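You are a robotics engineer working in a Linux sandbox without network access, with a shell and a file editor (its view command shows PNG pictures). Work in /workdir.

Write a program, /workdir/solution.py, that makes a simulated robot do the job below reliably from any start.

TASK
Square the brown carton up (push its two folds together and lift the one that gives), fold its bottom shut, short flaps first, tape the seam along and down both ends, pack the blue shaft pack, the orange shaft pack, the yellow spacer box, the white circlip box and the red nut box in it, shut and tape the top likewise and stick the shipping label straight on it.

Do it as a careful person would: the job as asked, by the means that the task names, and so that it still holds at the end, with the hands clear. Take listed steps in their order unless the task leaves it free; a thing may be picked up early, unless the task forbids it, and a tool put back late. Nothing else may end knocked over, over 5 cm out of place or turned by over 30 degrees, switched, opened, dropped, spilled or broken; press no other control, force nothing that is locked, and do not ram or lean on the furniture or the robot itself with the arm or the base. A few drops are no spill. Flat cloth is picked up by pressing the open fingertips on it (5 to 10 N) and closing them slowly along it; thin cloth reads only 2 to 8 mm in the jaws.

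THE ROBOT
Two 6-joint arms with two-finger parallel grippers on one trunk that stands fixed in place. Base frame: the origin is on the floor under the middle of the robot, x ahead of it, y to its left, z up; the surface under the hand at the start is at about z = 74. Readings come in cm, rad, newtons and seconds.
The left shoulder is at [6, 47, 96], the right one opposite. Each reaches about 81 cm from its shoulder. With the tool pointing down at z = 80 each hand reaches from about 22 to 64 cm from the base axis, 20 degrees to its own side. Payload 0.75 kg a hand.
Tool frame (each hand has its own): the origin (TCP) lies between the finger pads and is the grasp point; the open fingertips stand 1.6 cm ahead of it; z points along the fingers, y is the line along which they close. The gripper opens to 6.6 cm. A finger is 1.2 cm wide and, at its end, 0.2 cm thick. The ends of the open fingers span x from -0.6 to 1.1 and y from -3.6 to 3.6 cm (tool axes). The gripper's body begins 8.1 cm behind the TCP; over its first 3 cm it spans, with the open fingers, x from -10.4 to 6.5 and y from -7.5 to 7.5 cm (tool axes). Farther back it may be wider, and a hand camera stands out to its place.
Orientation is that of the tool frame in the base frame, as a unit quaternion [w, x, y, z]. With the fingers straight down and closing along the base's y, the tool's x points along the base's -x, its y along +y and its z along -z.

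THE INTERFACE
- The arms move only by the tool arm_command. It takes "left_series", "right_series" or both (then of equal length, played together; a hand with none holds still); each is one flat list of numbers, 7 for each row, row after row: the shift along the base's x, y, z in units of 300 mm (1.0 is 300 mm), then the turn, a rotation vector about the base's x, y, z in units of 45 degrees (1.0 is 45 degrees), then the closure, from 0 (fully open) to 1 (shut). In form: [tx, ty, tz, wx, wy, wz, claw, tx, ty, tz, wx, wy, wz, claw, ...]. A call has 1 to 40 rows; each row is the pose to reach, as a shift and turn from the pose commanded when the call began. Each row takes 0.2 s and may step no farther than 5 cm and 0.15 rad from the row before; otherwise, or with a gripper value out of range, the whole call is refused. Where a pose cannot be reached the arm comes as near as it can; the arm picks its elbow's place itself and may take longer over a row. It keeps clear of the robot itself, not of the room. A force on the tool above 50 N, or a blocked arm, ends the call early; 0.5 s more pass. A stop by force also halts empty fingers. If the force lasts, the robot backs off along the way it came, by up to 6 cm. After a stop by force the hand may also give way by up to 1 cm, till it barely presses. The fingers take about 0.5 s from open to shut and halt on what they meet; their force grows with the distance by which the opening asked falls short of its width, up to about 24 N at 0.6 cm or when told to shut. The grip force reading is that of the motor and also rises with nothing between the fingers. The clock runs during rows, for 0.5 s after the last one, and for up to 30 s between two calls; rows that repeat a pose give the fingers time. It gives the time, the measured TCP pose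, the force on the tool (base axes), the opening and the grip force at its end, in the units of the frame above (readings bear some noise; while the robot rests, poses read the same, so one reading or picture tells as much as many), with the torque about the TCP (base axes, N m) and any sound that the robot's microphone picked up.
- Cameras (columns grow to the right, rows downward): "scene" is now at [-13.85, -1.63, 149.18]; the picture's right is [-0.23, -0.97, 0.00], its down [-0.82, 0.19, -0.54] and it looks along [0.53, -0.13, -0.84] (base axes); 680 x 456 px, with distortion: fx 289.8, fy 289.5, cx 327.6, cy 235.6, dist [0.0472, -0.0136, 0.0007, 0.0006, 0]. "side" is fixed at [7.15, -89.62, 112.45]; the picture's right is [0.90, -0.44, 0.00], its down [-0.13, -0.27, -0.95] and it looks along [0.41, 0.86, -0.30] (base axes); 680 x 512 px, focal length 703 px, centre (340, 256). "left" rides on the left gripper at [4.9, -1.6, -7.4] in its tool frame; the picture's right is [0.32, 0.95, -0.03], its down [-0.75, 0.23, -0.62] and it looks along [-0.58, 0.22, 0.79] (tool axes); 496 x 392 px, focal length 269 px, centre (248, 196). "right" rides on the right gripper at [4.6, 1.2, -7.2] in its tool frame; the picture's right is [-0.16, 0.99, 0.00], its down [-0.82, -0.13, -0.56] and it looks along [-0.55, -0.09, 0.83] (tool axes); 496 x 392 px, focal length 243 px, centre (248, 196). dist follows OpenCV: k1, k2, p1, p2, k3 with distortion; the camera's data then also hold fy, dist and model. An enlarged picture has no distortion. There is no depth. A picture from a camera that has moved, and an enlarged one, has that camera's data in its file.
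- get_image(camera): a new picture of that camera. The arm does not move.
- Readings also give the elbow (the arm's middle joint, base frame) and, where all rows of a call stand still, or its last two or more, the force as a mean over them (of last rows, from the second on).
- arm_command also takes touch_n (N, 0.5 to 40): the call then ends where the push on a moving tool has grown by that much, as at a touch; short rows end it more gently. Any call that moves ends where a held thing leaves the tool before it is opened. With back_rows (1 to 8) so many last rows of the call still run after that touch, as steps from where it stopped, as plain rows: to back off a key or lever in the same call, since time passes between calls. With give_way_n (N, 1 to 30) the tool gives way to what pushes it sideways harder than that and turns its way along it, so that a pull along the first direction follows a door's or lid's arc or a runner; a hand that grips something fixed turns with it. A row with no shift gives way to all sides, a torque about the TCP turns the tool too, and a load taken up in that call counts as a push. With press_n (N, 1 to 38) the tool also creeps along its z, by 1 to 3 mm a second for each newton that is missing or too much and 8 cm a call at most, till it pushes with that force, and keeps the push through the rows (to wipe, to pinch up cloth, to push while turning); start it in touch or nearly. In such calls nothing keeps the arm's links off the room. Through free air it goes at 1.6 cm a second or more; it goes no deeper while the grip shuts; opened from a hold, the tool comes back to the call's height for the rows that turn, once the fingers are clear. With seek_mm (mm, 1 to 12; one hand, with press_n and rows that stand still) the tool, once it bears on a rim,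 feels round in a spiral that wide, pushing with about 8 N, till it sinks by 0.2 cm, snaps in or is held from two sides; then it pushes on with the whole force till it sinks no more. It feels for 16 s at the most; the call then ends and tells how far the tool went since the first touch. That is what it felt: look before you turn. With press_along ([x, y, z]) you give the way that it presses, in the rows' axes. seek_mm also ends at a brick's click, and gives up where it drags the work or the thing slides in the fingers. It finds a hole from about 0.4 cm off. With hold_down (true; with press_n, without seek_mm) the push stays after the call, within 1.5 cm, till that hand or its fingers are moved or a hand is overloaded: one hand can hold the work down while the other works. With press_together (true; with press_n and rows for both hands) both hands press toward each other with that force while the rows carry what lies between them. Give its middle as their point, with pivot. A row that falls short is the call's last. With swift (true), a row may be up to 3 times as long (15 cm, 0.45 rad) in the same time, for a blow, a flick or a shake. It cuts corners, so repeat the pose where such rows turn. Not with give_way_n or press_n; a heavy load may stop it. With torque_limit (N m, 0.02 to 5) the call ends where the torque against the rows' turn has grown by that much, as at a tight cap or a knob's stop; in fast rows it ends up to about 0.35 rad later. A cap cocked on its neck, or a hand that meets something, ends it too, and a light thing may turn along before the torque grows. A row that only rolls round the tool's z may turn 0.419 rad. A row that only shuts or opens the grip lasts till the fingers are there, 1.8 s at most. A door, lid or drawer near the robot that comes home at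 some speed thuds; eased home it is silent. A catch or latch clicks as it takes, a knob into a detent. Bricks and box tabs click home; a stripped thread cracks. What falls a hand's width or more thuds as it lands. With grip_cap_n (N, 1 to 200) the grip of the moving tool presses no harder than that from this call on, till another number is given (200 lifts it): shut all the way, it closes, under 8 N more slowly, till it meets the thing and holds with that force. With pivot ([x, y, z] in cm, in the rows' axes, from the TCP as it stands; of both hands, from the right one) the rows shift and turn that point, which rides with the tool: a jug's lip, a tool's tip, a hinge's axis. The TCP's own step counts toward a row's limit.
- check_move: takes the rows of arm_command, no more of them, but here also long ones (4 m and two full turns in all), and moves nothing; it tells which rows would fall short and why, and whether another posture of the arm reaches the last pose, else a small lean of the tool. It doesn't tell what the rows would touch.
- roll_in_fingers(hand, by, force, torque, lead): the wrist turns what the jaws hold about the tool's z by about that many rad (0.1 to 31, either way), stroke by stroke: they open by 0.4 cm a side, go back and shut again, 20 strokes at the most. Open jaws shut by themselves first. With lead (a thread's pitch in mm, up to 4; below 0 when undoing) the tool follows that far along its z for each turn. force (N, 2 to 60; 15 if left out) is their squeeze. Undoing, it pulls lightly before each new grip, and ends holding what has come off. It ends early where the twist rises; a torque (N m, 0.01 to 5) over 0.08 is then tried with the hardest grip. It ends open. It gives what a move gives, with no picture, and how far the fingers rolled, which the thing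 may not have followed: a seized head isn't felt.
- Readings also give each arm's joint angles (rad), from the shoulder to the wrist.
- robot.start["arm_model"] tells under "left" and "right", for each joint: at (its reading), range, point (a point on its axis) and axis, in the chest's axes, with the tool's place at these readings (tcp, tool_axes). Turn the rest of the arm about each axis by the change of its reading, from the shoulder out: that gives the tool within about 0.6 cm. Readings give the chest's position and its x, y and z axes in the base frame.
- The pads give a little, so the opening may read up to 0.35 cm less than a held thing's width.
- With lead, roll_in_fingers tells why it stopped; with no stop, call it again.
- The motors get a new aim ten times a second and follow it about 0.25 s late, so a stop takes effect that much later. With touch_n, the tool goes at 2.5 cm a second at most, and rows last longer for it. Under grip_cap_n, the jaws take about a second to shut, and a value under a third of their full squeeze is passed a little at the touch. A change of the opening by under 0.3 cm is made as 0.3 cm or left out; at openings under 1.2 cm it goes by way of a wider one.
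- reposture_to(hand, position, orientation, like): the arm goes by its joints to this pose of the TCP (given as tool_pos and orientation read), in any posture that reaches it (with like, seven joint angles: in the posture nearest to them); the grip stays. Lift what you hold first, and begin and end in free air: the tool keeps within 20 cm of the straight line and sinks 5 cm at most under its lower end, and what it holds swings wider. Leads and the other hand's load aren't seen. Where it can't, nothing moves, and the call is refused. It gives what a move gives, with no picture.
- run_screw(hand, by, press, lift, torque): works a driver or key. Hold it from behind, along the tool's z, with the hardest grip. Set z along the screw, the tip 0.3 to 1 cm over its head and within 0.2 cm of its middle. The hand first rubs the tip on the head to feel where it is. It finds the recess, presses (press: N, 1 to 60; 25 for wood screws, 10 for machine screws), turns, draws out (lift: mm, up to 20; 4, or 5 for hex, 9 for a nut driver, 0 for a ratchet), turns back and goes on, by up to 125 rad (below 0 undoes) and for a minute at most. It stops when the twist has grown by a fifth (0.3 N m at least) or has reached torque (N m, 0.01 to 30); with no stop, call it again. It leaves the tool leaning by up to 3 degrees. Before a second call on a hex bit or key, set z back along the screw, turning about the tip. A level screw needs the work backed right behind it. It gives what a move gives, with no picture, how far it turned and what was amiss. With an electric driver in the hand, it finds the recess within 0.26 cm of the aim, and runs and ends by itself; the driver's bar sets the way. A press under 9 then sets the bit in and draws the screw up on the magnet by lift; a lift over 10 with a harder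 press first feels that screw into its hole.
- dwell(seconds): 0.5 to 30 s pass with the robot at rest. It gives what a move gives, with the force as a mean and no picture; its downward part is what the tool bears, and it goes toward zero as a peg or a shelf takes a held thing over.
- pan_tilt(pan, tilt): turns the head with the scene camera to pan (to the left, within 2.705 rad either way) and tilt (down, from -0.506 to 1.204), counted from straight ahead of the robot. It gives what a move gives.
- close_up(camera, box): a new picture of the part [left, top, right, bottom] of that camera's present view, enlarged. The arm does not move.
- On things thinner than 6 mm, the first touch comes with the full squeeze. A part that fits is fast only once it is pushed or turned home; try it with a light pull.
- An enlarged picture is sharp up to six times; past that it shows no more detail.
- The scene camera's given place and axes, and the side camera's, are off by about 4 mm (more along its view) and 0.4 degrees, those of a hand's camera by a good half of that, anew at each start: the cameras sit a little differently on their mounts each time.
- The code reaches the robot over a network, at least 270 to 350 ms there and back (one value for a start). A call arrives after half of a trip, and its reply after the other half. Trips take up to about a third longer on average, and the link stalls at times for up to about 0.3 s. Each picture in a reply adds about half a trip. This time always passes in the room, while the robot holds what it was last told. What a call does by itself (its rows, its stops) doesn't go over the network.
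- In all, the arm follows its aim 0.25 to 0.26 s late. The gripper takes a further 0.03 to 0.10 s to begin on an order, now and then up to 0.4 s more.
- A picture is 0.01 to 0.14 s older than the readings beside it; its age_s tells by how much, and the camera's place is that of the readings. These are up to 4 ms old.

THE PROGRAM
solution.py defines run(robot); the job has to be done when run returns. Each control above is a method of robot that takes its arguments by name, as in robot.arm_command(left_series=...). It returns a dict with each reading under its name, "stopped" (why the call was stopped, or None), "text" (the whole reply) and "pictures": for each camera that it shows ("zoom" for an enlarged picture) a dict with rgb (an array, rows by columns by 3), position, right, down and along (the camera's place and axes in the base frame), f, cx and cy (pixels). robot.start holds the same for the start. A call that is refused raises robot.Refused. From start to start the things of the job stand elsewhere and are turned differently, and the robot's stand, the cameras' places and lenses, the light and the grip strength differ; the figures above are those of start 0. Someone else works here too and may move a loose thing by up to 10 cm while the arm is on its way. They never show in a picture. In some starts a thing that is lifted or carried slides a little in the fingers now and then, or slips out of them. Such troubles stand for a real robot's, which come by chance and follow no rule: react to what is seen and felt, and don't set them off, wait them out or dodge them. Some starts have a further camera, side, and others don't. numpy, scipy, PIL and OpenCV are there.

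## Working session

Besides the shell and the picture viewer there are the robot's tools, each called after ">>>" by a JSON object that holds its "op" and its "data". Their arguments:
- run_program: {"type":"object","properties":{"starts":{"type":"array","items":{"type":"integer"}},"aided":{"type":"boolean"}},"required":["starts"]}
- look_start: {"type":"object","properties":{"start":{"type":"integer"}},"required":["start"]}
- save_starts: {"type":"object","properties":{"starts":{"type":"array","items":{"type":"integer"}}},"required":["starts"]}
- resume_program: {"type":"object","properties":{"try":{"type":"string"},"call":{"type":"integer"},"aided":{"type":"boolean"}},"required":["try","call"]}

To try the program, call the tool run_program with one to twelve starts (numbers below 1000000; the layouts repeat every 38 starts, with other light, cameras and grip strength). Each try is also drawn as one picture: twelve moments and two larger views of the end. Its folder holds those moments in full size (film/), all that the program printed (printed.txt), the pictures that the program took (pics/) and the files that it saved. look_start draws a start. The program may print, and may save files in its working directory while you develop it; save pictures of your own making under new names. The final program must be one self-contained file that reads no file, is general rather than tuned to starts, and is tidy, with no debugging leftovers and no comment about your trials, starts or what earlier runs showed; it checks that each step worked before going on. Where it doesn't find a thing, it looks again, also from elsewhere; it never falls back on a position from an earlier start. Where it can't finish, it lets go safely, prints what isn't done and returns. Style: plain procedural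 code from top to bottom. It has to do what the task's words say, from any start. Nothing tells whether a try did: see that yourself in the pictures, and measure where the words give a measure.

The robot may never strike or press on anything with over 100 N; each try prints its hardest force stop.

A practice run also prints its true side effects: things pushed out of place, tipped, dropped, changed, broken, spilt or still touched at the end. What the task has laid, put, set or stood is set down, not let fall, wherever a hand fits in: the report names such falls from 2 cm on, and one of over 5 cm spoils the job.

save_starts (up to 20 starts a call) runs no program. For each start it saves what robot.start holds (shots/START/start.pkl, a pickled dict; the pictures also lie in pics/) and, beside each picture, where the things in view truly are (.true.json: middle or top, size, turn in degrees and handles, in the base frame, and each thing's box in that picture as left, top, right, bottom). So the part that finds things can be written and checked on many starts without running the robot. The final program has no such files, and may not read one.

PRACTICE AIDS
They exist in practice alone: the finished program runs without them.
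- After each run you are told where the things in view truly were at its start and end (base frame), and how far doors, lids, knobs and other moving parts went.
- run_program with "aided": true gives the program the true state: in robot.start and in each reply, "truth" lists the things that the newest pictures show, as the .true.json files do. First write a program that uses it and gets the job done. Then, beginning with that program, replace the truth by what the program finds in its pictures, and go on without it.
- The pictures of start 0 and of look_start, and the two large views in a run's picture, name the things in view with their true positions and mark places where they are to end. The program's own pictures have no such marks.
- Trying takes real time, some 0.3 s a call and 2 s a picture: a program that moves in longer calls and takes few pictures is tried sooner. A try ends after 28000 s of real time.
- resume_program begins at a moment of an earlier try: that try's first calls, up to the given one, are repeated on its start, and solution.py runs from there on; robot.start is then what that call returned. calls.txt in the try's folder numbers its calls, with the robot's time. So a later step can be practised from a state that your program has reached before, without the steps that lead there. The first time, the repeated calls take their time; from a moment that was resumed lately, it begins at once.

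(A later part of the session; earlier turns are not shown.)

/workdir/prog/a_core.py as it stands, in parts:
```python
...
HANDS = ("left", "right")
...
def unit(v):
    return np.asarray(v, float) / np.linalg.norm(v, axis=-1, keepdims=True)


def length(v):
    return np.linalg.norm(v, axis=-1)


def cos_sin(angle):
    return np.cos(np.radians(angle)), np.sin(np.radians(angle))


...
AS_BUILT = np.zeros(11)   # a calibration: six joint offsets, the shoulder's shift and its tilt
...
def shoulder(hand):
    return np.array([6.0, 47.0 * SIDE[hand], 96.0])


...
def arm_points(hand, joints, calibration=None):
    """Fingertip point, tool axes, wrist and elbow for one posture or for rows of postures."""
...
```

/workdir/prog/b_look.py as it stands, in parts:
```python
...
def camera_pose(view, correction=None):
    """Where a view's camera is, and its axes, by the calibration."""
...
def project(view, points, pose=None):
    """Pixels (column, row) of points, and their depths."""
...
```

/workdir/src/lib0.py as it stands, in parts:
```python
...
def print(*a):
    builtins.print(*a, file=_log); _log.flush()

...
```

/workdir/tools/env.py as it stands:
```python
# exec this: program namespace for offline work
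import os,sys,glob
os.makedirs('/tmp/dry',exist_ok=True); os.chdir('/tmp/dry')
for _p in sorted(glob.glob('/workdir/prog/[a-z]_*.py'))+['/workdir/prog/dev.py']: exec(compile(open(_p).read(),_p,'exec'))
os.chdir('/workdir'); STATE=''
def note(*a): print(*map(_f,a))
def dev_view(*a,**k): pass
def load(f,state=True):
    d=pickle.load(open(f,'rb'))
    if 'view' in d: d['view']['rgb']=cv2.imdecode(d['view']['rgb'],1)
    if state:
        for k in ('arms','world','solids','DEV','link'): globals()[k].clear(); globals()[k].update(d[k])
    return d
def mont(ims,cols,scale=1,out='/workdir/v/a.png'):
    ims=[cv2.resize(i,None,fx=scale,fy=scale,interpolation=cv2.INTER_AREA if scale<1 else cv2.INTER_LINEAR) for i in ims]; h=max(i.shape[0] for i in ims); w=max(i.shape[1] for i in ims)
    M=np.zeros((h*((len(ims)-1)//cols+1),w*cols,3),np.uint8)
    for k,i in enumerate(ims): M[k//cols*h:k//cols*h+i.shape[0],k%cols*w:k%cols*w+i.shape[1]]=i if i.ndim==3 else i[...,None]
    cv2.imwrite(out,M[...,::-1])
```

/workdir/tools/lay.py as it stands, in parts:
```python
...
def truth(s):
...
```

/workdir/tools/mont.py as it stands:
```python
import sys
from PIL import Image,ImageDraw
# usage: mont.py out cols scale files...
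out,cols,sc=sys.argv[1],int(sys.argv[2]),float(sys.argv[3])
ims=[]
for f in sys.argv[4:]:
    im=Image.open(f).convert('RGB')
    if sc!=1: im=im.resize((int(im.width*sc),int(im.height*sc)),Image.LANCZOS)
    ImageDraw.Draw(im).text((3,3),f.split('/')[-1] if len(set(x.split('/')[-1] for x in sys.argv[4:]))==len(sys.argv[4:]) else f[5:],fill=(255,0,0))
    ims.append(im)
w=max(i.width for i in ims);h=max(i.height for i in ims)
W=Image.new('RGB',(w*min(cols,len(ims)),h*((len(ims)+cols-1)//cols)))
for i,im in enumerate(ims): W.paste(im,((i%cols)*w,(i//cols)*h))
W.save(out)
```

```bash
cd /workdir && cat tools/dry2.py tools/last.sh tools/lay.py; ls runs | tail -8; ls runs/061_start20 | head -100; cat runs/061_start20/log.txt | head -30
```

```text
# dry-run of solution.py with an ideal kinematic robot
import sys,pickle,json,glob,os,numpy as np,importlib.util
os.makedirs('/tmp/dry',exist_ok=True); os.chdir('/tmp/dry')
sp=importlib.util.spec_from_file_location('sol','/workdir/solution.py');m=importlib.util.module_from_spec(sp);sp.loader.exec_module(m)
s=int(sys.argv[1]); st=pickle.load(open(f'/workdir/shots/{s}/start.pkl','rb'))
st['truth']=[] if m.STATE else [t for f in glob.glob(f'/workdir/shots/{s}/pics/*.true.json') for t in json.load(open(f))['things']]
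m.dev_view=lambda *a,**k:None; m.DRY=True
class Rb:
    start=st; Refused=KeyError; t=0
    def rd(s): return dict(m.link['readings'],text='',stopped=None,clock=Rb.t,pictures=dict(st['pictures'],zoom=st['pictures']['scene']))
    def arm_command(s,**kw):
        for h in m.HANDS:
            if h+'_series' in kw:
                r=np.array(kw[h+'_series']).reshape(-1,7); r=np.vstack([np.zeros(7),r]); R=m.matrix_of(r[:,3:6]*np.pi/4)
                assert len(r)<=41 and m.length(np.diff(r[:,:3],axis=0)).max()*30<=5 and m.angle_between(R[1:],R[:-1]).max()<=0.15,'step'
        Rb.t+=0.2*len(r)+0.7
        return s.rd()
    def __getattr__(s,n): return lambda **kw:s.rd()
def moved(h,row,stop,o):
    m.link['readings'][h+'_joint angles']=list(np.insert(row[6:12],2,0))
    if len(sys.argv)>2: print(m.DEV['n'],h,m.pose_sent(h)[0],row[6:12])
m.dev_moved=moved
m.run(Rb()); print('dry ok',Rb.t)
#!/bin/bash
# last.sh [cols scale pattern ntail]
R=$(ls -d /workdir/runs/* | tail -1); R=${R#/workdir/}; cd /workdir; echo $R
cut -c1-330 $R/log.txt | sed "s/'[a-z]*[BT]': -\?0\.[0-9],\? \?//g" | sed 's/ T=\[[^]]*\]//' | grep -v '^swing' | sed "s/'[a-z]*wall': \(89\|90\)[0-9.]*,\? \?//g; s/'[a-z]*B': \(89\|90\)[0-9.]*,\? \?//g; s/, 'box'.*//"; tail -5 $R/printed.txt
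if [ -n "$1" ]; then python3 tools/mont.py v/a.png $1 $2 $(ls $R/pics/*.png | grep -v /000_ | grep -E "$3" | tail -${4:-12}); fi
import glob,json,numpy as np,cv2
def truth(s):
    T={}
    for f in glob.glob(f'/workdir/shots/{s}/pics/*.true.json'):
        for t in json.load(open(f))['things']: T[t['name']]=t
    if 'brown carton' not in T:
        for n,sg,d in (('front bottom',1,5.1),('front top',-1,5.1),('back bottom',1,5.1),('back top',-1,5.1)):
            t=T.get(f'brown carton {n} flap')
            if t:
                a=np.array(t['axis']); a=a*np.sign(-a[1]); w=np.array([-a[1],a[0],0]); c=np.array(t['pivot'])+sg*d*w-(16*a if 'back' in n else 0)
                T['brown carton']=dict(centre=list(c),yaw=np.degrees(np.arctan2(a[1],a[0]))); break
    return T
def rect(c,a,b,yaw):
    u=np.array([np.cos(np.radians(yaw)),np.sin(np.radians(yaw))]); w=np.array([-u[1],u[0]])
    return np.array([np.array(c[:2])+i*a/2*u+j*b/2*w for i,j in((1,1),(1,-1),(-1,-1),(-1,1))])
if __name__=='__main__':
    ims=[];k=2
    for s in range(38):
        T=truth(s); im=np.full((75*k,130*k,3),255,np.uint8)
        P=lambda p:np.int32(np.c_[(55-p[:,1])*k,(85-p[:,0])*k])
        cv2.line(im,(0,67*k),(130*k,67*k),(0,0,0)); cv2.line(im,(55*k,0),(55*k,75*k),(220,220,220))
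        for y in (47,-47): cv2.circle(im,((55-y)*k,79*k),58*k,(200,200,200))
        for n,t in T.items():
            col={'blue shaft pack':(255,0,0),'orange shaft pack':(0,140,255),'yellow spacer box':(0,220,220),'white circlip box':(150,150,150),'red nut box':(0,0,255),'label feeder':(0,0,0),'shipping label':(255,0,255),'red tape gun':(80,80,200)}.get(n)
            if col: cv2.fillPoly(im,[P(rect(t['centre'],*t['size'][:2],t['yaw']))],col)
        c=T['brown carton']; u=np.array([np.cos(np.radians(c['yaw'])),np.sin(np.radians(c['yaw']))])
        cv2.polylines(im,[P(rect(np.array(c['centre'][:2])+8*u,43,26,c['yaw']))],True,(30,90,140),1)
        cv2.putText(im,f"{s} {c['centre'][0]:.0f},{c['centre'][1]:.0f} {c['yaw']:.0f}",(2,12),0,0.42,(0,0,0)); cv2.rectangle(im,(0,0),(130*k-1,75*k-1),(0,0,0))
        ims.append(im)
    ims+=[ims[0]*0+255]*4
    cv2.imwrite('/workdir/v/lay.png',np.vstack([np.hstack(ims[i*6:i*6+6]) for i in range(7)]))
059_start20
060_start20
061_start15
061_start20
061_start21
061_start27
061_start3
061_start4
calls.txt
film
film.png
joints.txt
log.txt
pics
printed.txt
solution.py
state_129.pkl
view_0006_overview.pkl
view_0007_browncarton.pkl
view_0008_blue.pkl
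view_0009_orange.pkl
view_0010_circlipbox.pkl
view_0011_shippinglabel.pkl
view_0013_tipsleft.pkl
view_0015_tipsleft.pkl
view_0017_tipsleft.pkl
view_0019_tipsleft.pkl
view_0021_tipsleft.pkl
view_0023_tipsleft.pkl
view_0025_tipsleft.pkl
view_0027_tipsleft.pkl
view_0029_tipsleft.pkl
view_0031_tipsleft.pkl
view_0033_tipsleft.pkl
view_0035_tipsleft.pkl
view_0037_tipsleft.pkl
view_0039_tipsleft.pkl
view_0041_tipsleft.pkl
view_0043_tipsleft.pkl
view_0045_tipsleft.pkl
view_0047_tipsleft.pkl
view_0049_tipsleft.pkl
view_0052_tipsleft.pkl
view_0054_tipsleft.pkl
view_0056_tipsleft.pkl
view_0061_touchleft.pkl
view_0062_handleft.pkl
view_0067_touchleft.pkl
view_0068_handleft.pkl
view_0072_tipsright.pkl
view_0074_tipsright.pkl
view_0076_tipsright.pkl
view_0078_tipsright.pkl
view_0080_tipsright.pkl
view_0082_tipsright.pkl
view_0084_tipsright.pkl
view_0086_tipsright.pkl
view_0088_tipsright.pkl
view_0090_tipsright.pkl
view_0092_tipsright.pkl
view_0094_tipsright.pkl
view_0096_tipsright.pkl
view_0098_tipsright.pkl
view_0100_tipsright.pkl
view_0102_tipsright.pkl
view_0104_tipsright.pkl
view_0106_tipsright.pkl
view_0108_tipsright.pkl
view_0111_tipsright.pkl
view_0113_tipsright.pkl
view_0115_tipsright.pkl
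view_0119_touchright.pkl
view_0120_handright.pkl
view_0125_touchright.pkl
view_0126_handright.pkl
11 level 88.56
11 left 105 22
60 touch l p [37.    6.36 75.85] dp [ 1.42 -1.25  3.25] dR [-3.2 -2.5  0.5] F [-11.7  11.3  31.9] w 0.0
66 touch l p [48.99  6.25 76.03] dp [ 1.41 -0.94  3.43] dR [-2.7 -2.4  0.6] F [-11.6   9.3  25.7] w 0.0
70 right 105 22
118 touch r p [ 36.59 -22.05  75.16] dp [1.65 0.73 2.56] dR [ 2.4 -3.5 -0.3] F [-14.7  -8.8  42. ] w 0.0
124 touch r p [ 48.27 -22.62  75.28] dp [1.34 0.57 2.68] dR [ 2.  -2.5 -0.4] F [-14.5  -5.1  29.1] w 0.0
129 CKPT end t 252.30 cpu 5.44
```

```bash
cd /workdir && cat > /tmp/a.py <<'E'
exec(open('/workdir/tools/env.py').read())
ims=[]
for s in (20,3,21,4,27,15):
    fs=sorted(glob.glob(f'runs/061_start{s}/view_*tips*.pkl'))
    for f in (fs[2],fs[10],fs[25],fs[35]):
        d=load(f); v=d['view']; h=d['tag'][4:]; im=v['rgb'].copy()
        tip,ax=arm_points(h,v['joints'][h])[:2]
        for sg in (-1,1):
            p=project(v,tip+ax[:,1]*sg*3.3)[0]; cv2.circle(im,tuple(int(x) for x in p),5,(255,0,0),2)
        ims.append(im)
mont(ims,4,0.5)
E
python3 /tmp/a.py
```

```text
(no output)
```

View /workdir/v/a.png

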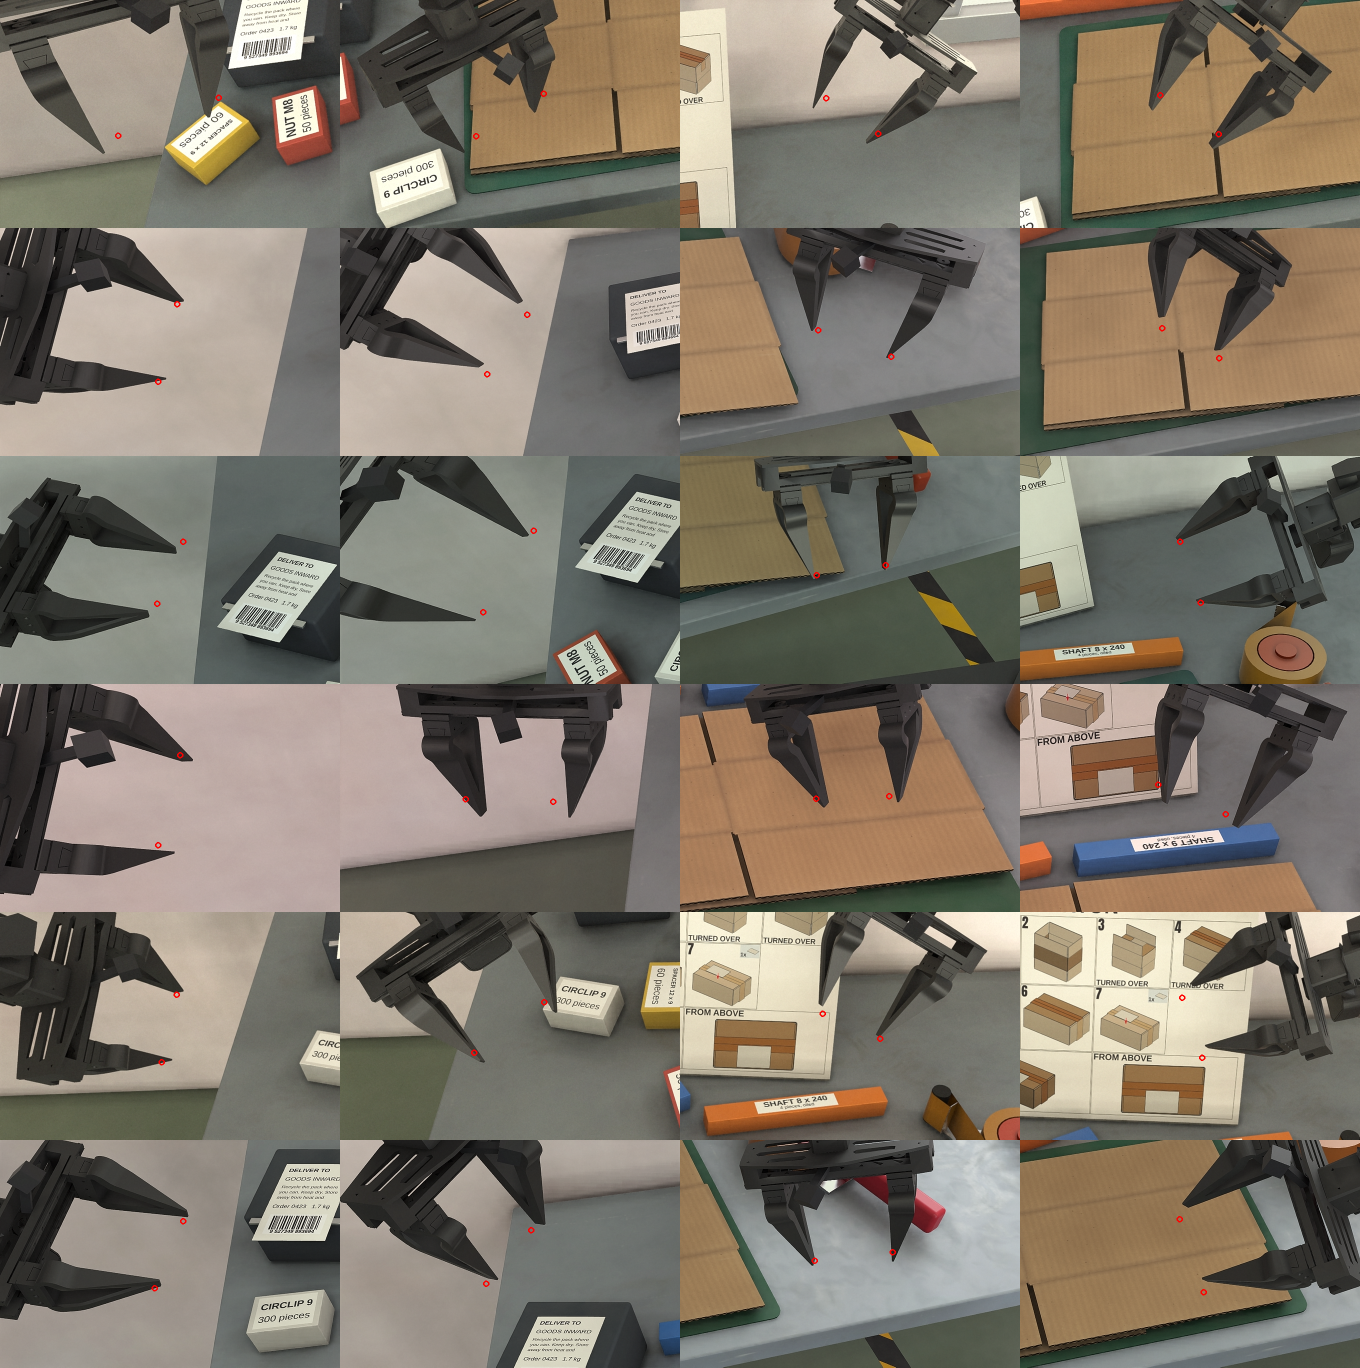

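```bash
cd /workdir && cat > /tmp/a.py <<'E'
exec(open('/workdir/tools/env.py').read())
sys.path.insert(0,'/workdir/tools'); from lay import truth
S={}
for s in range(38):
    T=truth(s)
    for n,t in T.items():
        if 'size' in t: S.setdefault(n,[]).append(t['size'])
for n,v in S.items():
    v=np.array(v); print(n,len(v),v.min(0),v.max(0))
T=truth(20)
for n,t in T.items():
    if 'carton' in n: print({k:v for k,v in t.items() if k not in('box',)})
d=load('runs/061_start20/view_0006_overview.pkl'); print({k:v for k,v in d['view'].items() if k!='rgb'})
d=load('runs/061_start20/view_0013_tipsleft.pkl'); print({k:v for k,v in d['view'].items() if k!='rgb'}, d['view']['rgb'].shape)
E
python3 /tmp/a.py
```

```text
brown carton 36 [27.  10.1  0.4] [27.  10.1  0.4]
blue shaft pack 38 [24.6  3.   2.8] [24.6  3.   2.8]
brown carton inside 38 [25.8 14.8] [25.8 14.8]
orange shaft pack 38 [24.6  3.   2.8] [24.6  3.   2.8]
yellow spacer box 38 [6.9 4.6 3.5] [8.  5.4 4. ]
white circlip box 38 [6.9 4.6 3.5] [8.  5.4 4. ]
red nut box 38 [6.9 4.6 3.5] [8.  5.4 4. ]
shipping label 38 [ 7.6 11.4  0. ] [ 7.6 11.4  0. ]
label feeder 19 [12.  11.8  7.5] [12.  11.8  7.5]
{'name': 'brown carton', 'centre': [44.3, -0.7, 74.1], 'size': [27.0, 10.1, 0.4], 'yaw': -92.0, 'tilt': 0, 'foot_top_z': [73.9, 74.2]}
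{'name': 'brown carton inside', 'top': [39.8, -0.5, 82.2], 'size': [25.8, 14.8], 'yaw': -92.0}
{'name': 'brown carton left bottom flap', 'centre': [35.8, 5.2, 74.7], 'handles': [[32.4, 2.7, 74.8]], 'moves': 'turns', 'axis': [-0.04, -1.0, 0.03], 'pivot': [39.8, 5.0, 74.7], 'now': 0.0, 'shut_open': [90.0, 0.0]}
{'name': 'brown carton left wall', 'centre': [44.5, 4.8, 74.7], 'moves': 'turns', 'axis': [-1.0, 0.04, 0.0], 'pivot': [44.2, -3.1, 74.8], 'now': 2.0, 'shut_open': [90.0, 0.0]}
{'name': 'brown carton front bottom flap', 'centre': [35.2, -0.3, 74.1], 'handles': [[32.1, 4.2, 74.1]], 'moves': 'turns', 'axis': [0.04, 1.0, 0.0], 'pivot': [39.2, -0.5, 74.1], 'now': 0.0, 'shut_open': [90.0, 0.0]}
{'name': 'brown carton back bottom flap', 'centre': [34.6, -16.3, 75.0], 'handles': [[31.2, -20.6, 75.0]], 'moves': 'turns', 'axis': [-0.04, -1.0, 0.0], 'pivot': [38.6, -16.4, 75.0], 'now': 0.0, 'shut_open': [90.0, 0.0]}
{'name': 'brown carton left top flap', 'centre': [53.2, 4.5, 74.7], 'handles': [[56.5, 4.4, 74.7]], 'moves': 'turns', 'axis': [0.04, 1.0, -0.03], 'pivot': [49.2, 4.7, 74.7], 'now': 0.0, 'shut_open': [90.0, 0.0]}
{'name': 'brown carton back wall', 'centre': [43.7, -16.6, 75.0], 'moves': 'turns', 'axis': [-1.0, 0.04, 0.0], 'pivot': [43.2, -30.1, 74.8], 'now': 178.0, 'shut_open': [90.0, 0.0]}
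{'name': 'brown carton front top flap', 'centre': [53.4, -1.0, 74.1], 'handles': [[56.6, -1.1, 74.1]], 'moves': 'turns', 'axis': [-0.04, -1.0, 0.0], 'pivot': [49.4, -0.9, 74.1], 'now': 0.0, 'shut_open': [90.0, 0.0]}
{'camera': 'scene', 'place': array([-12.9 ,  -1.17, 150.29]), 'axes': array([[-0.15, -0.74,  0.65],
       [-0.99,  0.11, -0.1 ],
       [ 0.  , -0.66, -0.75]]), 'focal': array([270. , 269.9]), 'centre': array([343.3, 235.9]), 'dist': array([ 0.02, -0.01, -0.  , -0.  ,  0.  ]), 'joints': {'left': array([-0.25, -0.51,  1.76,  0.  ,  1.3 ,  0.  ]), 'right': array([-0.25, -0.5 ,  1.75,  0.  ,  1.3 , -0.01])}, 'openings': {'left': 6.6, 'right': 6.6}}
{'camera': 'scene', 'place': array([-12.9 ,  -1.17, 150.29]), 'axes': array([[-0.15, -0.74,  0.65],
       [-0.99,  0.11, -0.1 ],
       [ 0.  , -0.66, -0.75]]), 'focal': array([1624.5, 1624.5]), 'centre': array([1411.4,  199. ]), 'dist': [0, 0, 0, 0, 0], 'joints': {'left': array([0.21, 0.27, 1.54, 0.14, 1.8 , 0.58]), 'right': array([-0.25, -0.51,  1.75,  0.  ,  1.3 , -0.01])}, 'openings': {'left': 6.6, 'right': 6.6}} (455, 680, 3)
```

```bash
cd /workdir && cat > /tmp/a.py <<'E'
exec(open('/workdir/tools/env.py').read())
def backdrop(view, over):
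    h,w=view['rgb'].shape[:2]; g=np.stack(np.meshgrid(np.arange(w),np.arange(h)),-1)
    rays=np.dstack([(g-view['centre'])/view['focal'],np.ones((h,w))])@view['axes'].T
    px=project(over,over['place']+50*rays,(over['place'],over['axes']))[0].astype(np.float32)
    return px
ims=[]
for s in (20,21,27,15):
    over=load(f'runs/061_start{s}/view_0006_overview.pkl')['view']
    fs=sorted(glob.glob(f'runs/061_start{s}/view_*tips*.pkl'))
    for f in (fs[2],fs[10],fs[25],fs[35]):
        d=load(f); v=d['view']; h=d['tag'][4:]; px=backdrop(v,over)
        im=cv2.GaussianBlur(v['rgb'].astype(np.float32),(0,0),0.8).max(2)
        bg=cv2.remap(cv2.erode(over['rgb'].max(2),np.ones((3,3),np.uint8)).astype(np.float32),px,None,cv2.INTER_LINEAR)
        bg0=cv2.remap(over['rgb'].max(2).astype(np.float32),px,None,cv2.INTER_LINEAR)
        r=im/bg; print(s,np.percentile(im/bg0,[50,70,90]))
        ims.append(np.clip(r*200,0,255).astype(np.uint8))
mont(ims,4,0.5)
E
python3 /tmp/a.py
```

```text
20 [1.08 1.1  1.15]
20 [1.03 1.07 1.15]
20 [1.1  1.12 1.15]
20 [1.07 1.1  1.19]
21 [1.08 1.11 1.15]
21 [1.09 1.11 1.15]
21 [1.07 1.09 1.13]
21 [1.08 1.1  1.15]
27 [0.99 1.01 1.04]
27 [0.99 1.01 1.04]
27 [0.97 1.   1.05]
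27 [0.98 1.   1.05]
15 [1.07 1.1  1.13]
15 [1.07 1.09 1.12]
15 [1.09 1.1  1.14]
15 [1.07 1.1  1.29]
```

View /workdir/v/a.png

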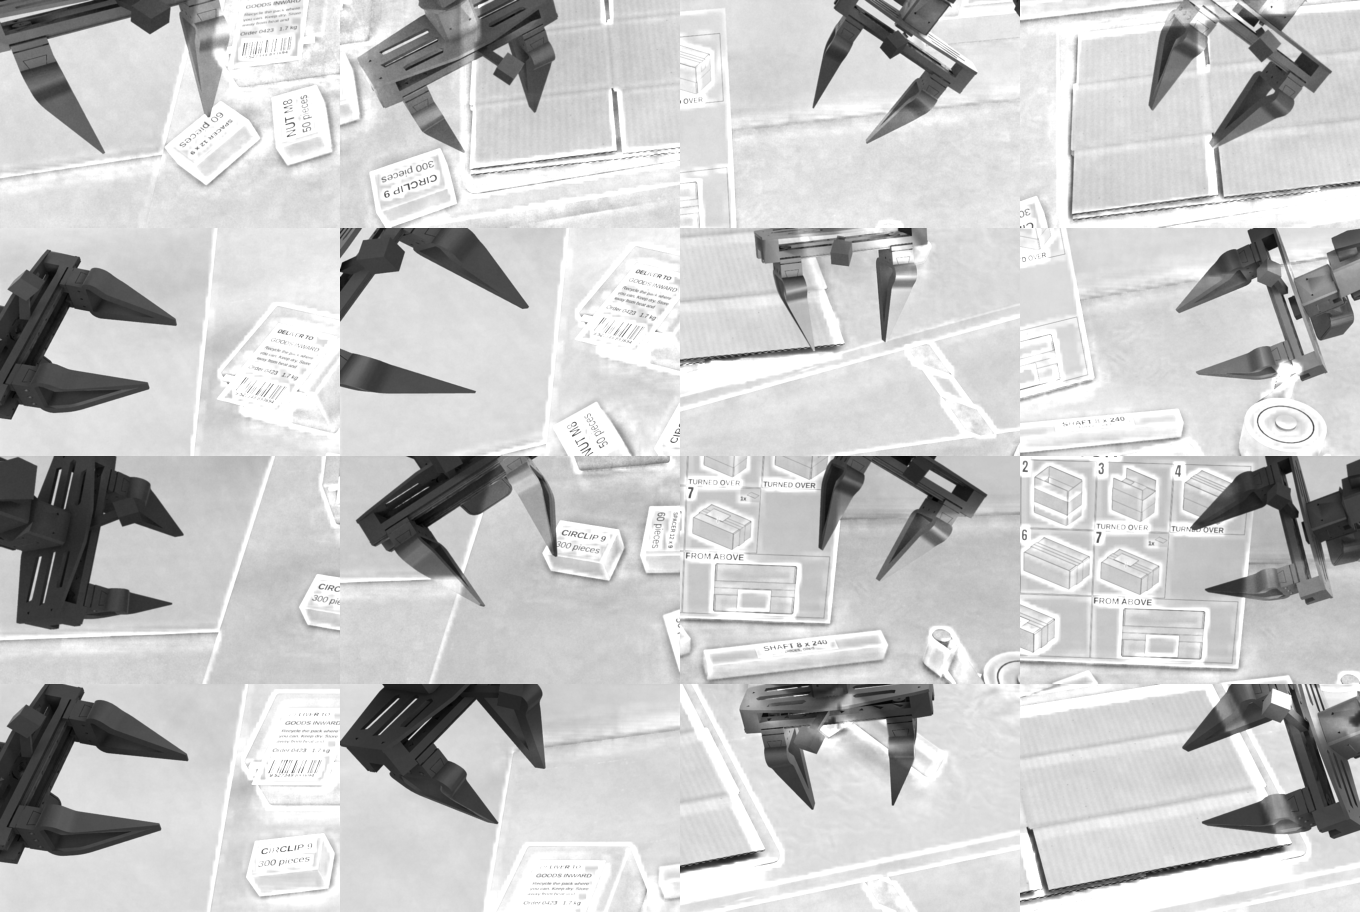

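```bash
cd /workdir && cat > /tmp/cal.py <<'E'
exec(open('/workdir/tools/env.py').read())
def backdrop(view, over):
    h,w=view['rgb'].shape[:2]; g=np.stack(np.meshgrid(np.arange(w),np.arange(h)),-1)
    rays=np.dstack([(g-view['centre'])/view['focal'],np.ones((h,w))])@view['axes'].T
    return project(over,over['place']+50*rays,(over['place'],over['axes']))[0].astype(np.float32)
CONE=np.array([[x*(0.2+0.27*d),3.3+y*(0.1+0.3*d),-d] for d in (0,3) for x in (-1,1) for y in (0,1)])
def sightings(v,h,mask):
    tip,ax=arm_points(h,v['joints'][h],AS_BUILT)[:2]; p,depth=project(v,tip); sc=v['focal'][0]/depth; r=int(6*sc)
    T=np.zeros((2*r+1,2*r+1),np.float32)
    for sg in (-1,1): cv2.fillConvexPoly(T,cv2.convexHull(np.int32(project(v,tip+(CONE*[1,sg,1])@ax.T)[0]-p+r)),1)
    d=unit(project(v,tip+ax[:,2])[0]-p); g=np.stack(np.meshgrid(np.arange(-r,r+1),np.arange(-r,r+1)),-1)
    ring=(cv2.dilate(T,np.ones((int(1.4*sc),)*2,np.uint8))-T)
    K=T/T.sum()-ring/ring.sum()
    S=cv2.filter2D(mask.astype(np.float32),-1,K); G=np.stack(np.meshgrid(np.arange(mask.shape[1]),np.arange(mask.shape[0])),-1)
    S[length(G-p)>3.5*sc]=-1; best=G.reshape(-1,2)[S.argmax()]; out=[]
    for sg in (-1,1):
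        c=project(v,tip+3.3*sg*ax[:,1])[0]+best-p; d=unit(project(v,tip+3.3*sg*ax[:,1])[0]-project(v,tip+(3.45*sg*ax[:,1])-ax[:,2])[0])
        n,lab,st,_=cv2.connectedComponentsWithStats((mask&(length(G-c)<1.2*sc)).astype(np.uint8))
        if n<2: continue
        P=G[lab==1+st[1:,4].argmax()]
        for a in (-45,45):
            cs,sn=cos_sin(a); nn=np.array([cs*d[0]-sn*d[1],sn*d[0]+cs*d[1]]); out.append((sg,nn,(P@nn).max()+0.5,sc,S.max()))
    return out
D={}
for s in (20,3,21,4,27,15):
    over=load(f'runs/061_start{s}/view_0006_overview.pkl')['view']; D[s]=[]
    for f in sorted(glob.glob(f'runs/061_start{s}/view_*tips*.pkl')):
        d=load(f); v=d['view']; h=d['tag'][4:]; px=backdrop(v,over)
        im=cv2.GaussianBlur(v['rgb'].astype(np.float32),(0,0),0.8).max(2)
        bg=cv2.remap(cv2.erode(over['rgb'].max(2),np.ones((3,3),np.uint8)).astype(np.float32),px,None,cv2.INTER_LINEAR)
        r=im/bg; r/=np.median(r); mask=cv2.morphologyEx((r<0.8).astype(np.uint8),cv2.MORPH_OPEN,np.ones((2,2),np.uint8))>0
        mask=r<0.78
        o=sightings(v,h,mask); v['rgb']=None; D[s].append((v,h,o,f))
pickle.dump(D,open('/tmp/sight.pkl','wb'))
E
python3 /tmp/cal.py; cat > /tmp/cal2.py <<'E'
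exec(open('/workdir/tools/env.py').read())
D=pickle.load(open('/tmp/sight.pkl','rb'))
SP=np.r_[np.radians([1,.5,.5,2.5,2,2]),.4,.4,.2,np.radians([.25,.25])]; SP=np.r_[SP,SP,.4,.4,.5,np.radians([.3,.3,.3])]
def prep(L):
    o={}
    for h in HANDS:
        rows=[(v['joints'][h],v['focal'],v['centre'],sg,nn,m,sc) for v,hh,O,f in L if hh==h for sg,nn,m,sc,_ in O]
        o[h]=[np.array(c) for c in zip(*rows)]
    return L[0][0],o
def res(x,P,g):
    v,o=P; x=x*SP; pl,A=camera_pose(v,x[22:]); out=[]
    C=np.array([[g[0]+i*g[1],g[2]+j*g[3],g[4]] for i in(-1,1) for j in(-1,1)])
    for k,h in enumerate(HANDS):
        Q,F,Ce,sg,nn,m,sc=o[h]; tip,ax=arm_points(h,Q,x[11*k:11*k+11])[:2]
        c=C[None]*np.c_[sg*0+1,sg,sg*0+1][:,None]; p=(tip[:,None]+c@np.swapaxes(ax,1,2)-pl)@A; px=p[...,:2]/p[...,2:]*F[:,None]+Ce[:,None]
        out.append(((px*nn[:,None]).sum(-1).max(1)-m)/sc)
    return np.concatenate(out)
PP={s:prep(L) for s,L in D.items()}
def soft(r,c=2): return np.sign(r)*c*np.sqrt(np.log1p((r/c)**2))
def allres(z): return np.concatenate([np.r_[soft(res(z[5+28*i:33+28*i],P,z[:5])/0.04),z[5+28*i:33+28*i]] for i,P in enumerate(PP.values())])
if __name__=='__main__':
    z=np.r_[0,.2,3.35,.05,0,np.zeros(28*6)]
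    for i,P in enumerate(PP.values()): z[5+28*i:33+28*i]=least_squares(lambda x:np.r_[res(x,P,z[:5])/0.1,x],np.zeros(28),loss='soft_l1').x
    r=least_squares(allres,z); z=r.x; print('geom',z[:5].round(3))
    for i,(s,P) in enumerate(PP.items()):
        x=z[5+28*i:33+28*i]; e=res(x,P,z[:5]); y=x*SP
        print(s,'med %.3f p90 %.3f n>0.2: %d of %d'%(np.median(abs(e)),np.percentile(abs(e),90),(abs(e)>.2).sum(),len(e)))
        for k in (0,11): print('   ',np.degrees(y[k:k+6]),y[k+6:k+9],np.degrees(y[k+9:k+11]))
        print('    cam',y[22:25],np.degrees(y[25:]))
    pickle.dump(z,open('/tmp/z.pkl','wb'))
E
python3 /tmp/cal2.py
```

```text
geom [ 0.09  0.47  3.37  0.09 -0.01]
20 med 0.035 p90 0.120 n>0.2: 13 of 176
    [ 0.83  0.07  0.15 -4.28  0.6   0.25] [-0.25 -0.16 -0.03] [ 0.22 -0.05]
    [ 0.71 -0.39  0.03 -0.49 -0.11 -0.07] [ 0.21  0.31 -0.02] [-0.23  0.22]
    cam [ 0.04 -0.14  0.34] [-0.05 -0.31 -0.23]
3 med 0.035 p90 0.115 n>0.2: 9 of 174
    [-0.91 -0.    0.1   2.05  2.31  1.65] [0.33 0.06 0.02] [-0.31  0.18]
    [-0.28  0.25 -0.02  1.53  0.32 -2.08] [-0.03 -0.02 -0.04] [ 0.26 -0.26]
    cam [-0.31 -0.05  0.17] [-0.07  0.26  0.11]
21 med 0.042 p90 0.123 n>0.2: 7 of 172
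    [ 0.25  0.06  0.63 -0.7  -1.38 -0.28] [-0.34 -0.07  0.17] [-0.08 -0.16]
    [-0.66 -0.29 -0.14  1.34  1.7   0.41] [ 0.24  0.05 -0.11] [0.03 0.32]
    cam [ 0.09  0.03 -0.33] [-0.42 -0.24 -0.18]
4 med 0.038 p90 0.113 n>0.2: 10 of 172
    [ 0.23  0.06  0.2  -0.14 -3.01  0.24] [-0.48 -0.36  0.  ] [ 0.08 -0.16]
    [ 0.87 -0.05 -0.14 -3.6  -0.2  -0.02] [-0.04  0.14 -0.03] [-0.24  0.13]
    cam [0.52 0.22 0.16] [ 0.3  -0.26 -0.23]
27 med 0.038 p90 0.225 n>0.2: 20 of 172
    [-0.   -0.13 -0.25 -1.07 -1.66  2.62] [-0.18 -0.15 -0.11] [ 0.09 -0.21]
    [-0.52  0.14 -0.62  2.43 -2.72  2.68] [-0.35 -0.12  0.09] [0.36 0.05]
    cam [0.52 0.27 0.1 ] [-0.13 -0.06  0.17]
15 med 0.039 p90 0.125 n>0.2: 8 of 176
    [ 0.3   0.11 -0.15  0.03 -0.74 -2.16] [-0.02 -0.01 -0.05] [ 0.19 -0.32]
    [-1.07 -0.36 -0.02  2.88  0.33  1.28] [ 0.03 -0.24  0.02] [0.16 0.18]
    cam [-0.01  0.25  0.21] [-0.24  0.17  0.14]
```

```bash
cd /workdir && cat > /tmp/cal3.py <<'E'
__name__='x'; exec(open('/tmp/cal2.py').read())
z0=pickle.load(open('/tmp/z.pkl','rb'))
W={s:{h:np.array([load(f,False)['arms'][h]['way'] for v,hh,O,f in L if hh==h for _ in O]) for h in HANDS} for s,L in D.items()}
good={s:abs(res(z0[5+28*i:33+28*i],P,z0[:5]))<0.2 for i,(s,P) in enumerate(PP.items())}
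def res2(x,e,s,g):
    v,o=PP[s]; x=x*SP; pl,A=camera_pose(v,x[22:]); out=[]
    C=np.array([[g[0]+i*g[1],g[2]+j*g[3],g[4]] for i in(-1,1) for j in(-1,1)])
    for k,h in enumerate(HANDS):
        E=e[20*k:20*k+20]
        Q,F,Ce,sg,nn,m,sc=o[h]; Q=Q+W[s][h]*E[:6]*0.003
        Q=Q+np.c_[0*sg,E[6]*np.sin(Q[:,1]+.2),E[7]*np.sin(Q[:,1]+Q[:,2]),0*sg,0*sg,0*sg]*0.005+Q*np.r_[E[13:19]]*0.004
        tip,ax,wr,el=arm_points(h,Q,x[11*k:11*k+11])
        tip=tip+0.15*(E[8]*unit(el-shoulder(h))+E[9]*unit(wr-el)+ax@E[10:13])
        c=C[None]*np.c_[sg*0+1,sg,sg*0+1][:,None]; p=(tip[:,None]+c@np.swapaxes(ax,1,2)-pl)@A; px=p[...,:2]/p[...,2:]*F[:,None]*(1+0.005*e[40])+Ce[:,None]
        out.append(((px*nn[:,None]).sum(-1).max(1)-m)/sc)
    return np.concatenate(out)[good[s]]
def trial(name,idx,base=None):
    base=np.ones(28) if base is None else base
    idx=[i for i in idx]+[i+20 for i in idx if i<20]; out=[]; es=[]
    for i,s in enumerate(PP):
        def f(y):
            e=np.zeros(41); e[idx]=y[28:]; return np.r_[res2(y[:28]*base,e,s,z0[:5])/0.04,y]
        r=least_squares(f,np.r_[z0[5+28*i:33+28*i],np.zeros(len(idx))],loss='soft_l1',f_scale=2); out.append(np.sqrt(np.mean(r.fun[:good[s].sum()]**2))*0.4); es.append(r.x[28:])
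    print(name,np.round(out,2),'mm'); 
    if idx: print('   mean',np.mean(es,0),'sd',np.std(es,0))
trial('base',[])
b=np.ones(28); b[6:11]=0; b[17:22]=0; trial('joint offsets only',[],b)
b=np.ones(28); b[9:11]=0; b[20:22]=0; trial('no tilt',[],b)
b=np.ones(28); b[6:9]=0; b[17:20]=0; trial('no shift',[],b)
trial('backlash',range(6)); trial('flex',[6,7]); trial('lengths',[8,9]); trial('tool',[10,11,12]); trial('scale',range(13,19)); trial('focal',[40])
E
python3 /tmp/cal3.py
```

```text
base [0.55 0.54 0.62 0.56 0.64 0.62] mm
joint offsets only [0.69 0.59 0.64 0.67 0.67 0.69] mm
no tilt [0.57 0.57 0.63 0.56 0.65 0.63] mm
no shift [0.64 0.54 0.63 0.65 0.64 0.65] mm
backlash [0.38 0.43 0.48 0.45 0.5  0.44] mm
   mean [ 0.17  0.24  0.38  0.55  0.4   0.09  0.21  0.26  0.45  0.6   0.55 -0.14] sd [0.09 0.13 0.1  0.23 0.19 0.39 0.09 0.09 0.17 0.24 0.22 0.15]
flex [0.54 0.52 0.61 0.55 0.62 0.59] mm
   mean [-0.38 -0.22  0.4  -0.9 ] sd [0.72 0.35 0.66 0.6 ]
lengths [0.53 0.53 0.61 0.53 0.63 0.62] mm
   mean [-0.22  0.25 -0.4   0.33] sd [0.24 0.18 0.51 0.24]
tool [0.52 0.52 0.61 0.54 0.63 0.62] mm
   mean [ 0.06  0.02 -0.02 -0.07 -0.04  0.06] sd [0.13 0.3  0.16 0.13 0.11 0.23]
scale [0.5  0.5  0.57 0.52 0.61 0.59] mm
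   mean [-0.33 -0.45  0.14  0.05  0.04  0.18 -0.2   0.98  0.67 -0.48  0.98 -0.2 ] sd [0.46 0.58 0.17 0.28 0.26 0.42 0.63 0.81 0.35 0.57 0.53 0.32]
focal [0.55 0.54 0.61 0.55 0.61 0.62] mm
   mean [-0.3] sd [1.18]
```

```bash
cd /workdir && sed -i '/^trial(.base/,$d' /tmp/cal3.py && cat >> /tmp/cal3.py <<'E'
def trial(name,idx,base=None,show=False):
    base=np.ones(28) if base is None else base
    idx=[i for i in idx]+[i+20 for i in idx if i<20]; out=[]; es=[]
    for i,s in enumerate(PP):
        def f(y):
            e=np.zeros(41); e[:6]=e[20:26]=[.19,.25,.42,.6,.5,0]; e[idx]+=y[28:]; return np.r_[res2(y[:28]*base,e,s,z0[:5])/0.04,y]
        r=least_squares(f,np.r_[z0[5+28*i:33+28*i],np.zeros(len(idx))],loss='soft_l1',f_scale=2); out.append(np.sqrt(np.mean(r.fun[:good[s].sum()]**2))*0.4); es.append(r.x[28:])
        if show:
            y=r.x[:28]*base*SP; print(s,np.degrees(y[:6]),y[6:9],np.degrees(y[11:17]),y[17:20],'cam',y[22:25],np.degrees(y[25:]))
    print(name,np.round(out,2),'mm'); 
    if idx: print('   mean',np.mean(es,0),'sd',np.std(es,0))
trial('base',[])
j=np.ones(28); j[6:11]=0; j[17:22]=0; trial('joint offsets only',[],j,True)
b=np.ones(28); b[9:11]=0; b[20:22]=0; trial('no tilt',[],b,True)
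trial('flex',[6,7],j); trial('lengths',[8,9],j); trial('tool',[10,11,12],j); trial('scale',range(13,19),j); trial('focal',[40],j); trial('scale+len',[8,9,*range(13,19)],j); trial('scale+len+shift',[8,9,*range(13,19)],b)
E
python3 /tmp/cal3.py
```

```text
base [0.41 0.44 0.49 0.49 0.51 0.48] mm
20 [ 1.38 -0.05 -0.04 -4.3   0.68  0.4 ] [ 0. -0.  0.] [ 0.63 -0.15 -0.21 -0.38 -0.26  0.04] [-0. -0. -0.] cam [-0.18 -0.04  0.63] [-0.11 -0.41 -0.54]
3 [-1.3  -0.06  0.01  2.08  2.43  1.57] [0. 0. 0.] [-0.1  -0.12 -0.07  1.56  0.4  -2.03] [-0. -0. -0.] cam [-0.64 -0.17  0.1 ] [-0.02  0.05  0.33]
21 [ 0.71 -0.32  0.38 -0.7  -1.26 -0.05] [-0. -0.  0.] [-1.06 -0.07 -0.15  1.35  1.78  0.55] [ 0. -0. -0.] cam [-0.15  0.21 -0.34] [-0.51 -0.48 -0.56]
4 [ 0.71  0.04  0.09 -0.02 -3.06  0.15] [-0. -0. -0.] [ 0.73  0.24 -0.17 -3.55 -0.31 -0.02] [-0.  0. -0.] cam [0.66 0.42 0.54] [ 0.28 -0.11 -0.49]
27 [ 0.03 -0.14 -0.28 -1.08 -1.6   2.8 ] [ 0. -0.  0.] [-0.59 -0.08 -0.52  2.52 -2.74  2.75] [ 0. -0. -0.] cam [0.88 0.46 0.37] [-0.18  0.15  0.17]
15 [ 0.21  0.25 -0.1   0.02 -0.72 -2.27] [ 0.  0. -0.] [-1.3  -0.12 -0.13  2.68  0.49  1.2 ] [ 0. -0.  0.] cam [0.18 0.58 0.25] [-0.43  0.34  0.09]
joint offsets only [0.61 0.51 0.51 0.54 0.52 0.57] mm
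20 [ 0.87  0.2   0.08 -4.34  0.67  0.37] [-0.3  -0.22 -0.23] [ 0.63  0.11  0.3  -0.48 -0.11 -0.23] [0.18 0.34 0.15] cam [ 0.11 -0.1   0.4 ] [-0.18 -0.14 -0.23]
3 [-0.94 -0.   -0.01  2.1   2.41  1.64] [0.44 0.15 0.19] [-0.31 -0.37 -0.14  1.59  0.39 -1.99] [ 0.04  0.01 -0.22] cam [-0.51 -0.16  0.14] [ 0.14 -0.01  0.09]
21 [ 0.31 -0.25  0.4  -0.7  -1.28 -0.06] [-0.28 -0.03  0.1 ] [-0.7  -0.1  -0.17  1.34  1.8   0.55] [ 0.35  0.   -0.05] cam [-0.06  0.03 -0.3 ] [-0.46 -0.44 -0.19]
4 [ 0.28  0.04  0.17 -0.03 -3.02  0.13] [-0.48 -0.28 -0.02] [ 0.89  0.28 -0.16 -3.62 -0.2  -0.04] [-0.02  0.06 -0.03] cam [0.51 0.21 0.32] [ 0.27 -0.15 -0.21]
27 [ 0.06 -0.22 -0.31 -1.07 -1.58  2.82] [-0.21 -0.16 -0.15] [-0.6   0.01 -0.52  2.49 -2.75  2.75] [-0.3  -0.17  0.09] cam [0.61 0.35 0.34] [-0.25  0.14  0.15]
15 [ 0.27 -0.1  -0.26  0.07 -0.65 -2.13] [-0.03 -0.09 -0.34] [-1.08 -0.05 -0.12  2.79  0.39  1.15] [ 0.03 -0.34  0.26] cam [0.   0.48 0.25] [-0.6   0.21  0.16]
no tilt [0.44 0.47 0.5  0.49 0.51 0.5 ] mm
flex [0.56 0.48 0.49 0.5  0.5  0.51] mm
   mean [-0.36 -0.18  0.16 -0.68] sd [0.82 0.19 1.03 0.52]
lengths [0.54 0.48 0.5  0.51 0.51 0.53] mm
   mean [-0.21  0.18 -0.04  0.2 ] sd [0.19 0.25 0.51 0.81]
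tool [0.58 0.49 0.5  0.52 0.51 0.55] mm
   mean [ 0.11  0.04  0.03  0.03 -0.01  0.03] sd [0.06 0.33 0.19 0.13 0.12 0.23]
scale [0.47 0.46 0.48 0.48 0.48 0.5 ] mm
   mean [-0.39 -0.8  -0.19  0.   -0.22  0.24 -0.26  0.08  0.23 -0.33  0.16 -0.3 ] sd [0.53 0.85 0.39 0.2  0.38 0.24 0.38 1.22 0.49 0.95 0.59 0.21]
focal [0.55 0.49 0.51 0.51 0.51 0.57] mm
   mean [0.26] sd [1.5]
scale+len [0.44 0.44 0.48 0.47 0.47 0.48] mm
   mean [-0.02  0.11 -0.4  -0.8  -0.27 -0.04 -0.23  0.24  0.04  0.52 -0.41  0.16 -0.11 -0.3   0.19 -0.24] sd [0.39 0.51 0.8  0.66 0.36 0.19 0.33 0.3  0.46 0.82 0.67 0.9  0.28 0.95 0.43 0.25]
scale+len+shift [0.39 0.43 0.46 0.46 0.47 0.45] mm
   mean [-0.07  0.05 -0.37 -0.71 -0.25 -0.08 -0.24  0.21 -0.02  0.46 -0.36  0.43 -0.12 -0.52  0.2  -0.17] sd [0.29 0.53 0.65 0.4  0.31 0.15 0.21 0.33 0.49 0.24 0.5  0.44 0.11 0.5  0.38 0.28]
```

```bash
cd /workdir && cat > /tmp/a.py <<'E'
exec(open('/workdir/tools/env.py').read())
ims=[]
for s in (20,3,21,4,27,15):
    for t in ('overview','browncarton'):
        ims.append(load(glob.glob(f'runs/061_start{s}/view_*{t}.pkl')[0])['view']['rgb'])
mont(ims[:8],2,1)
E
python3 /tmp/a.py
```

```text
(no output)
```

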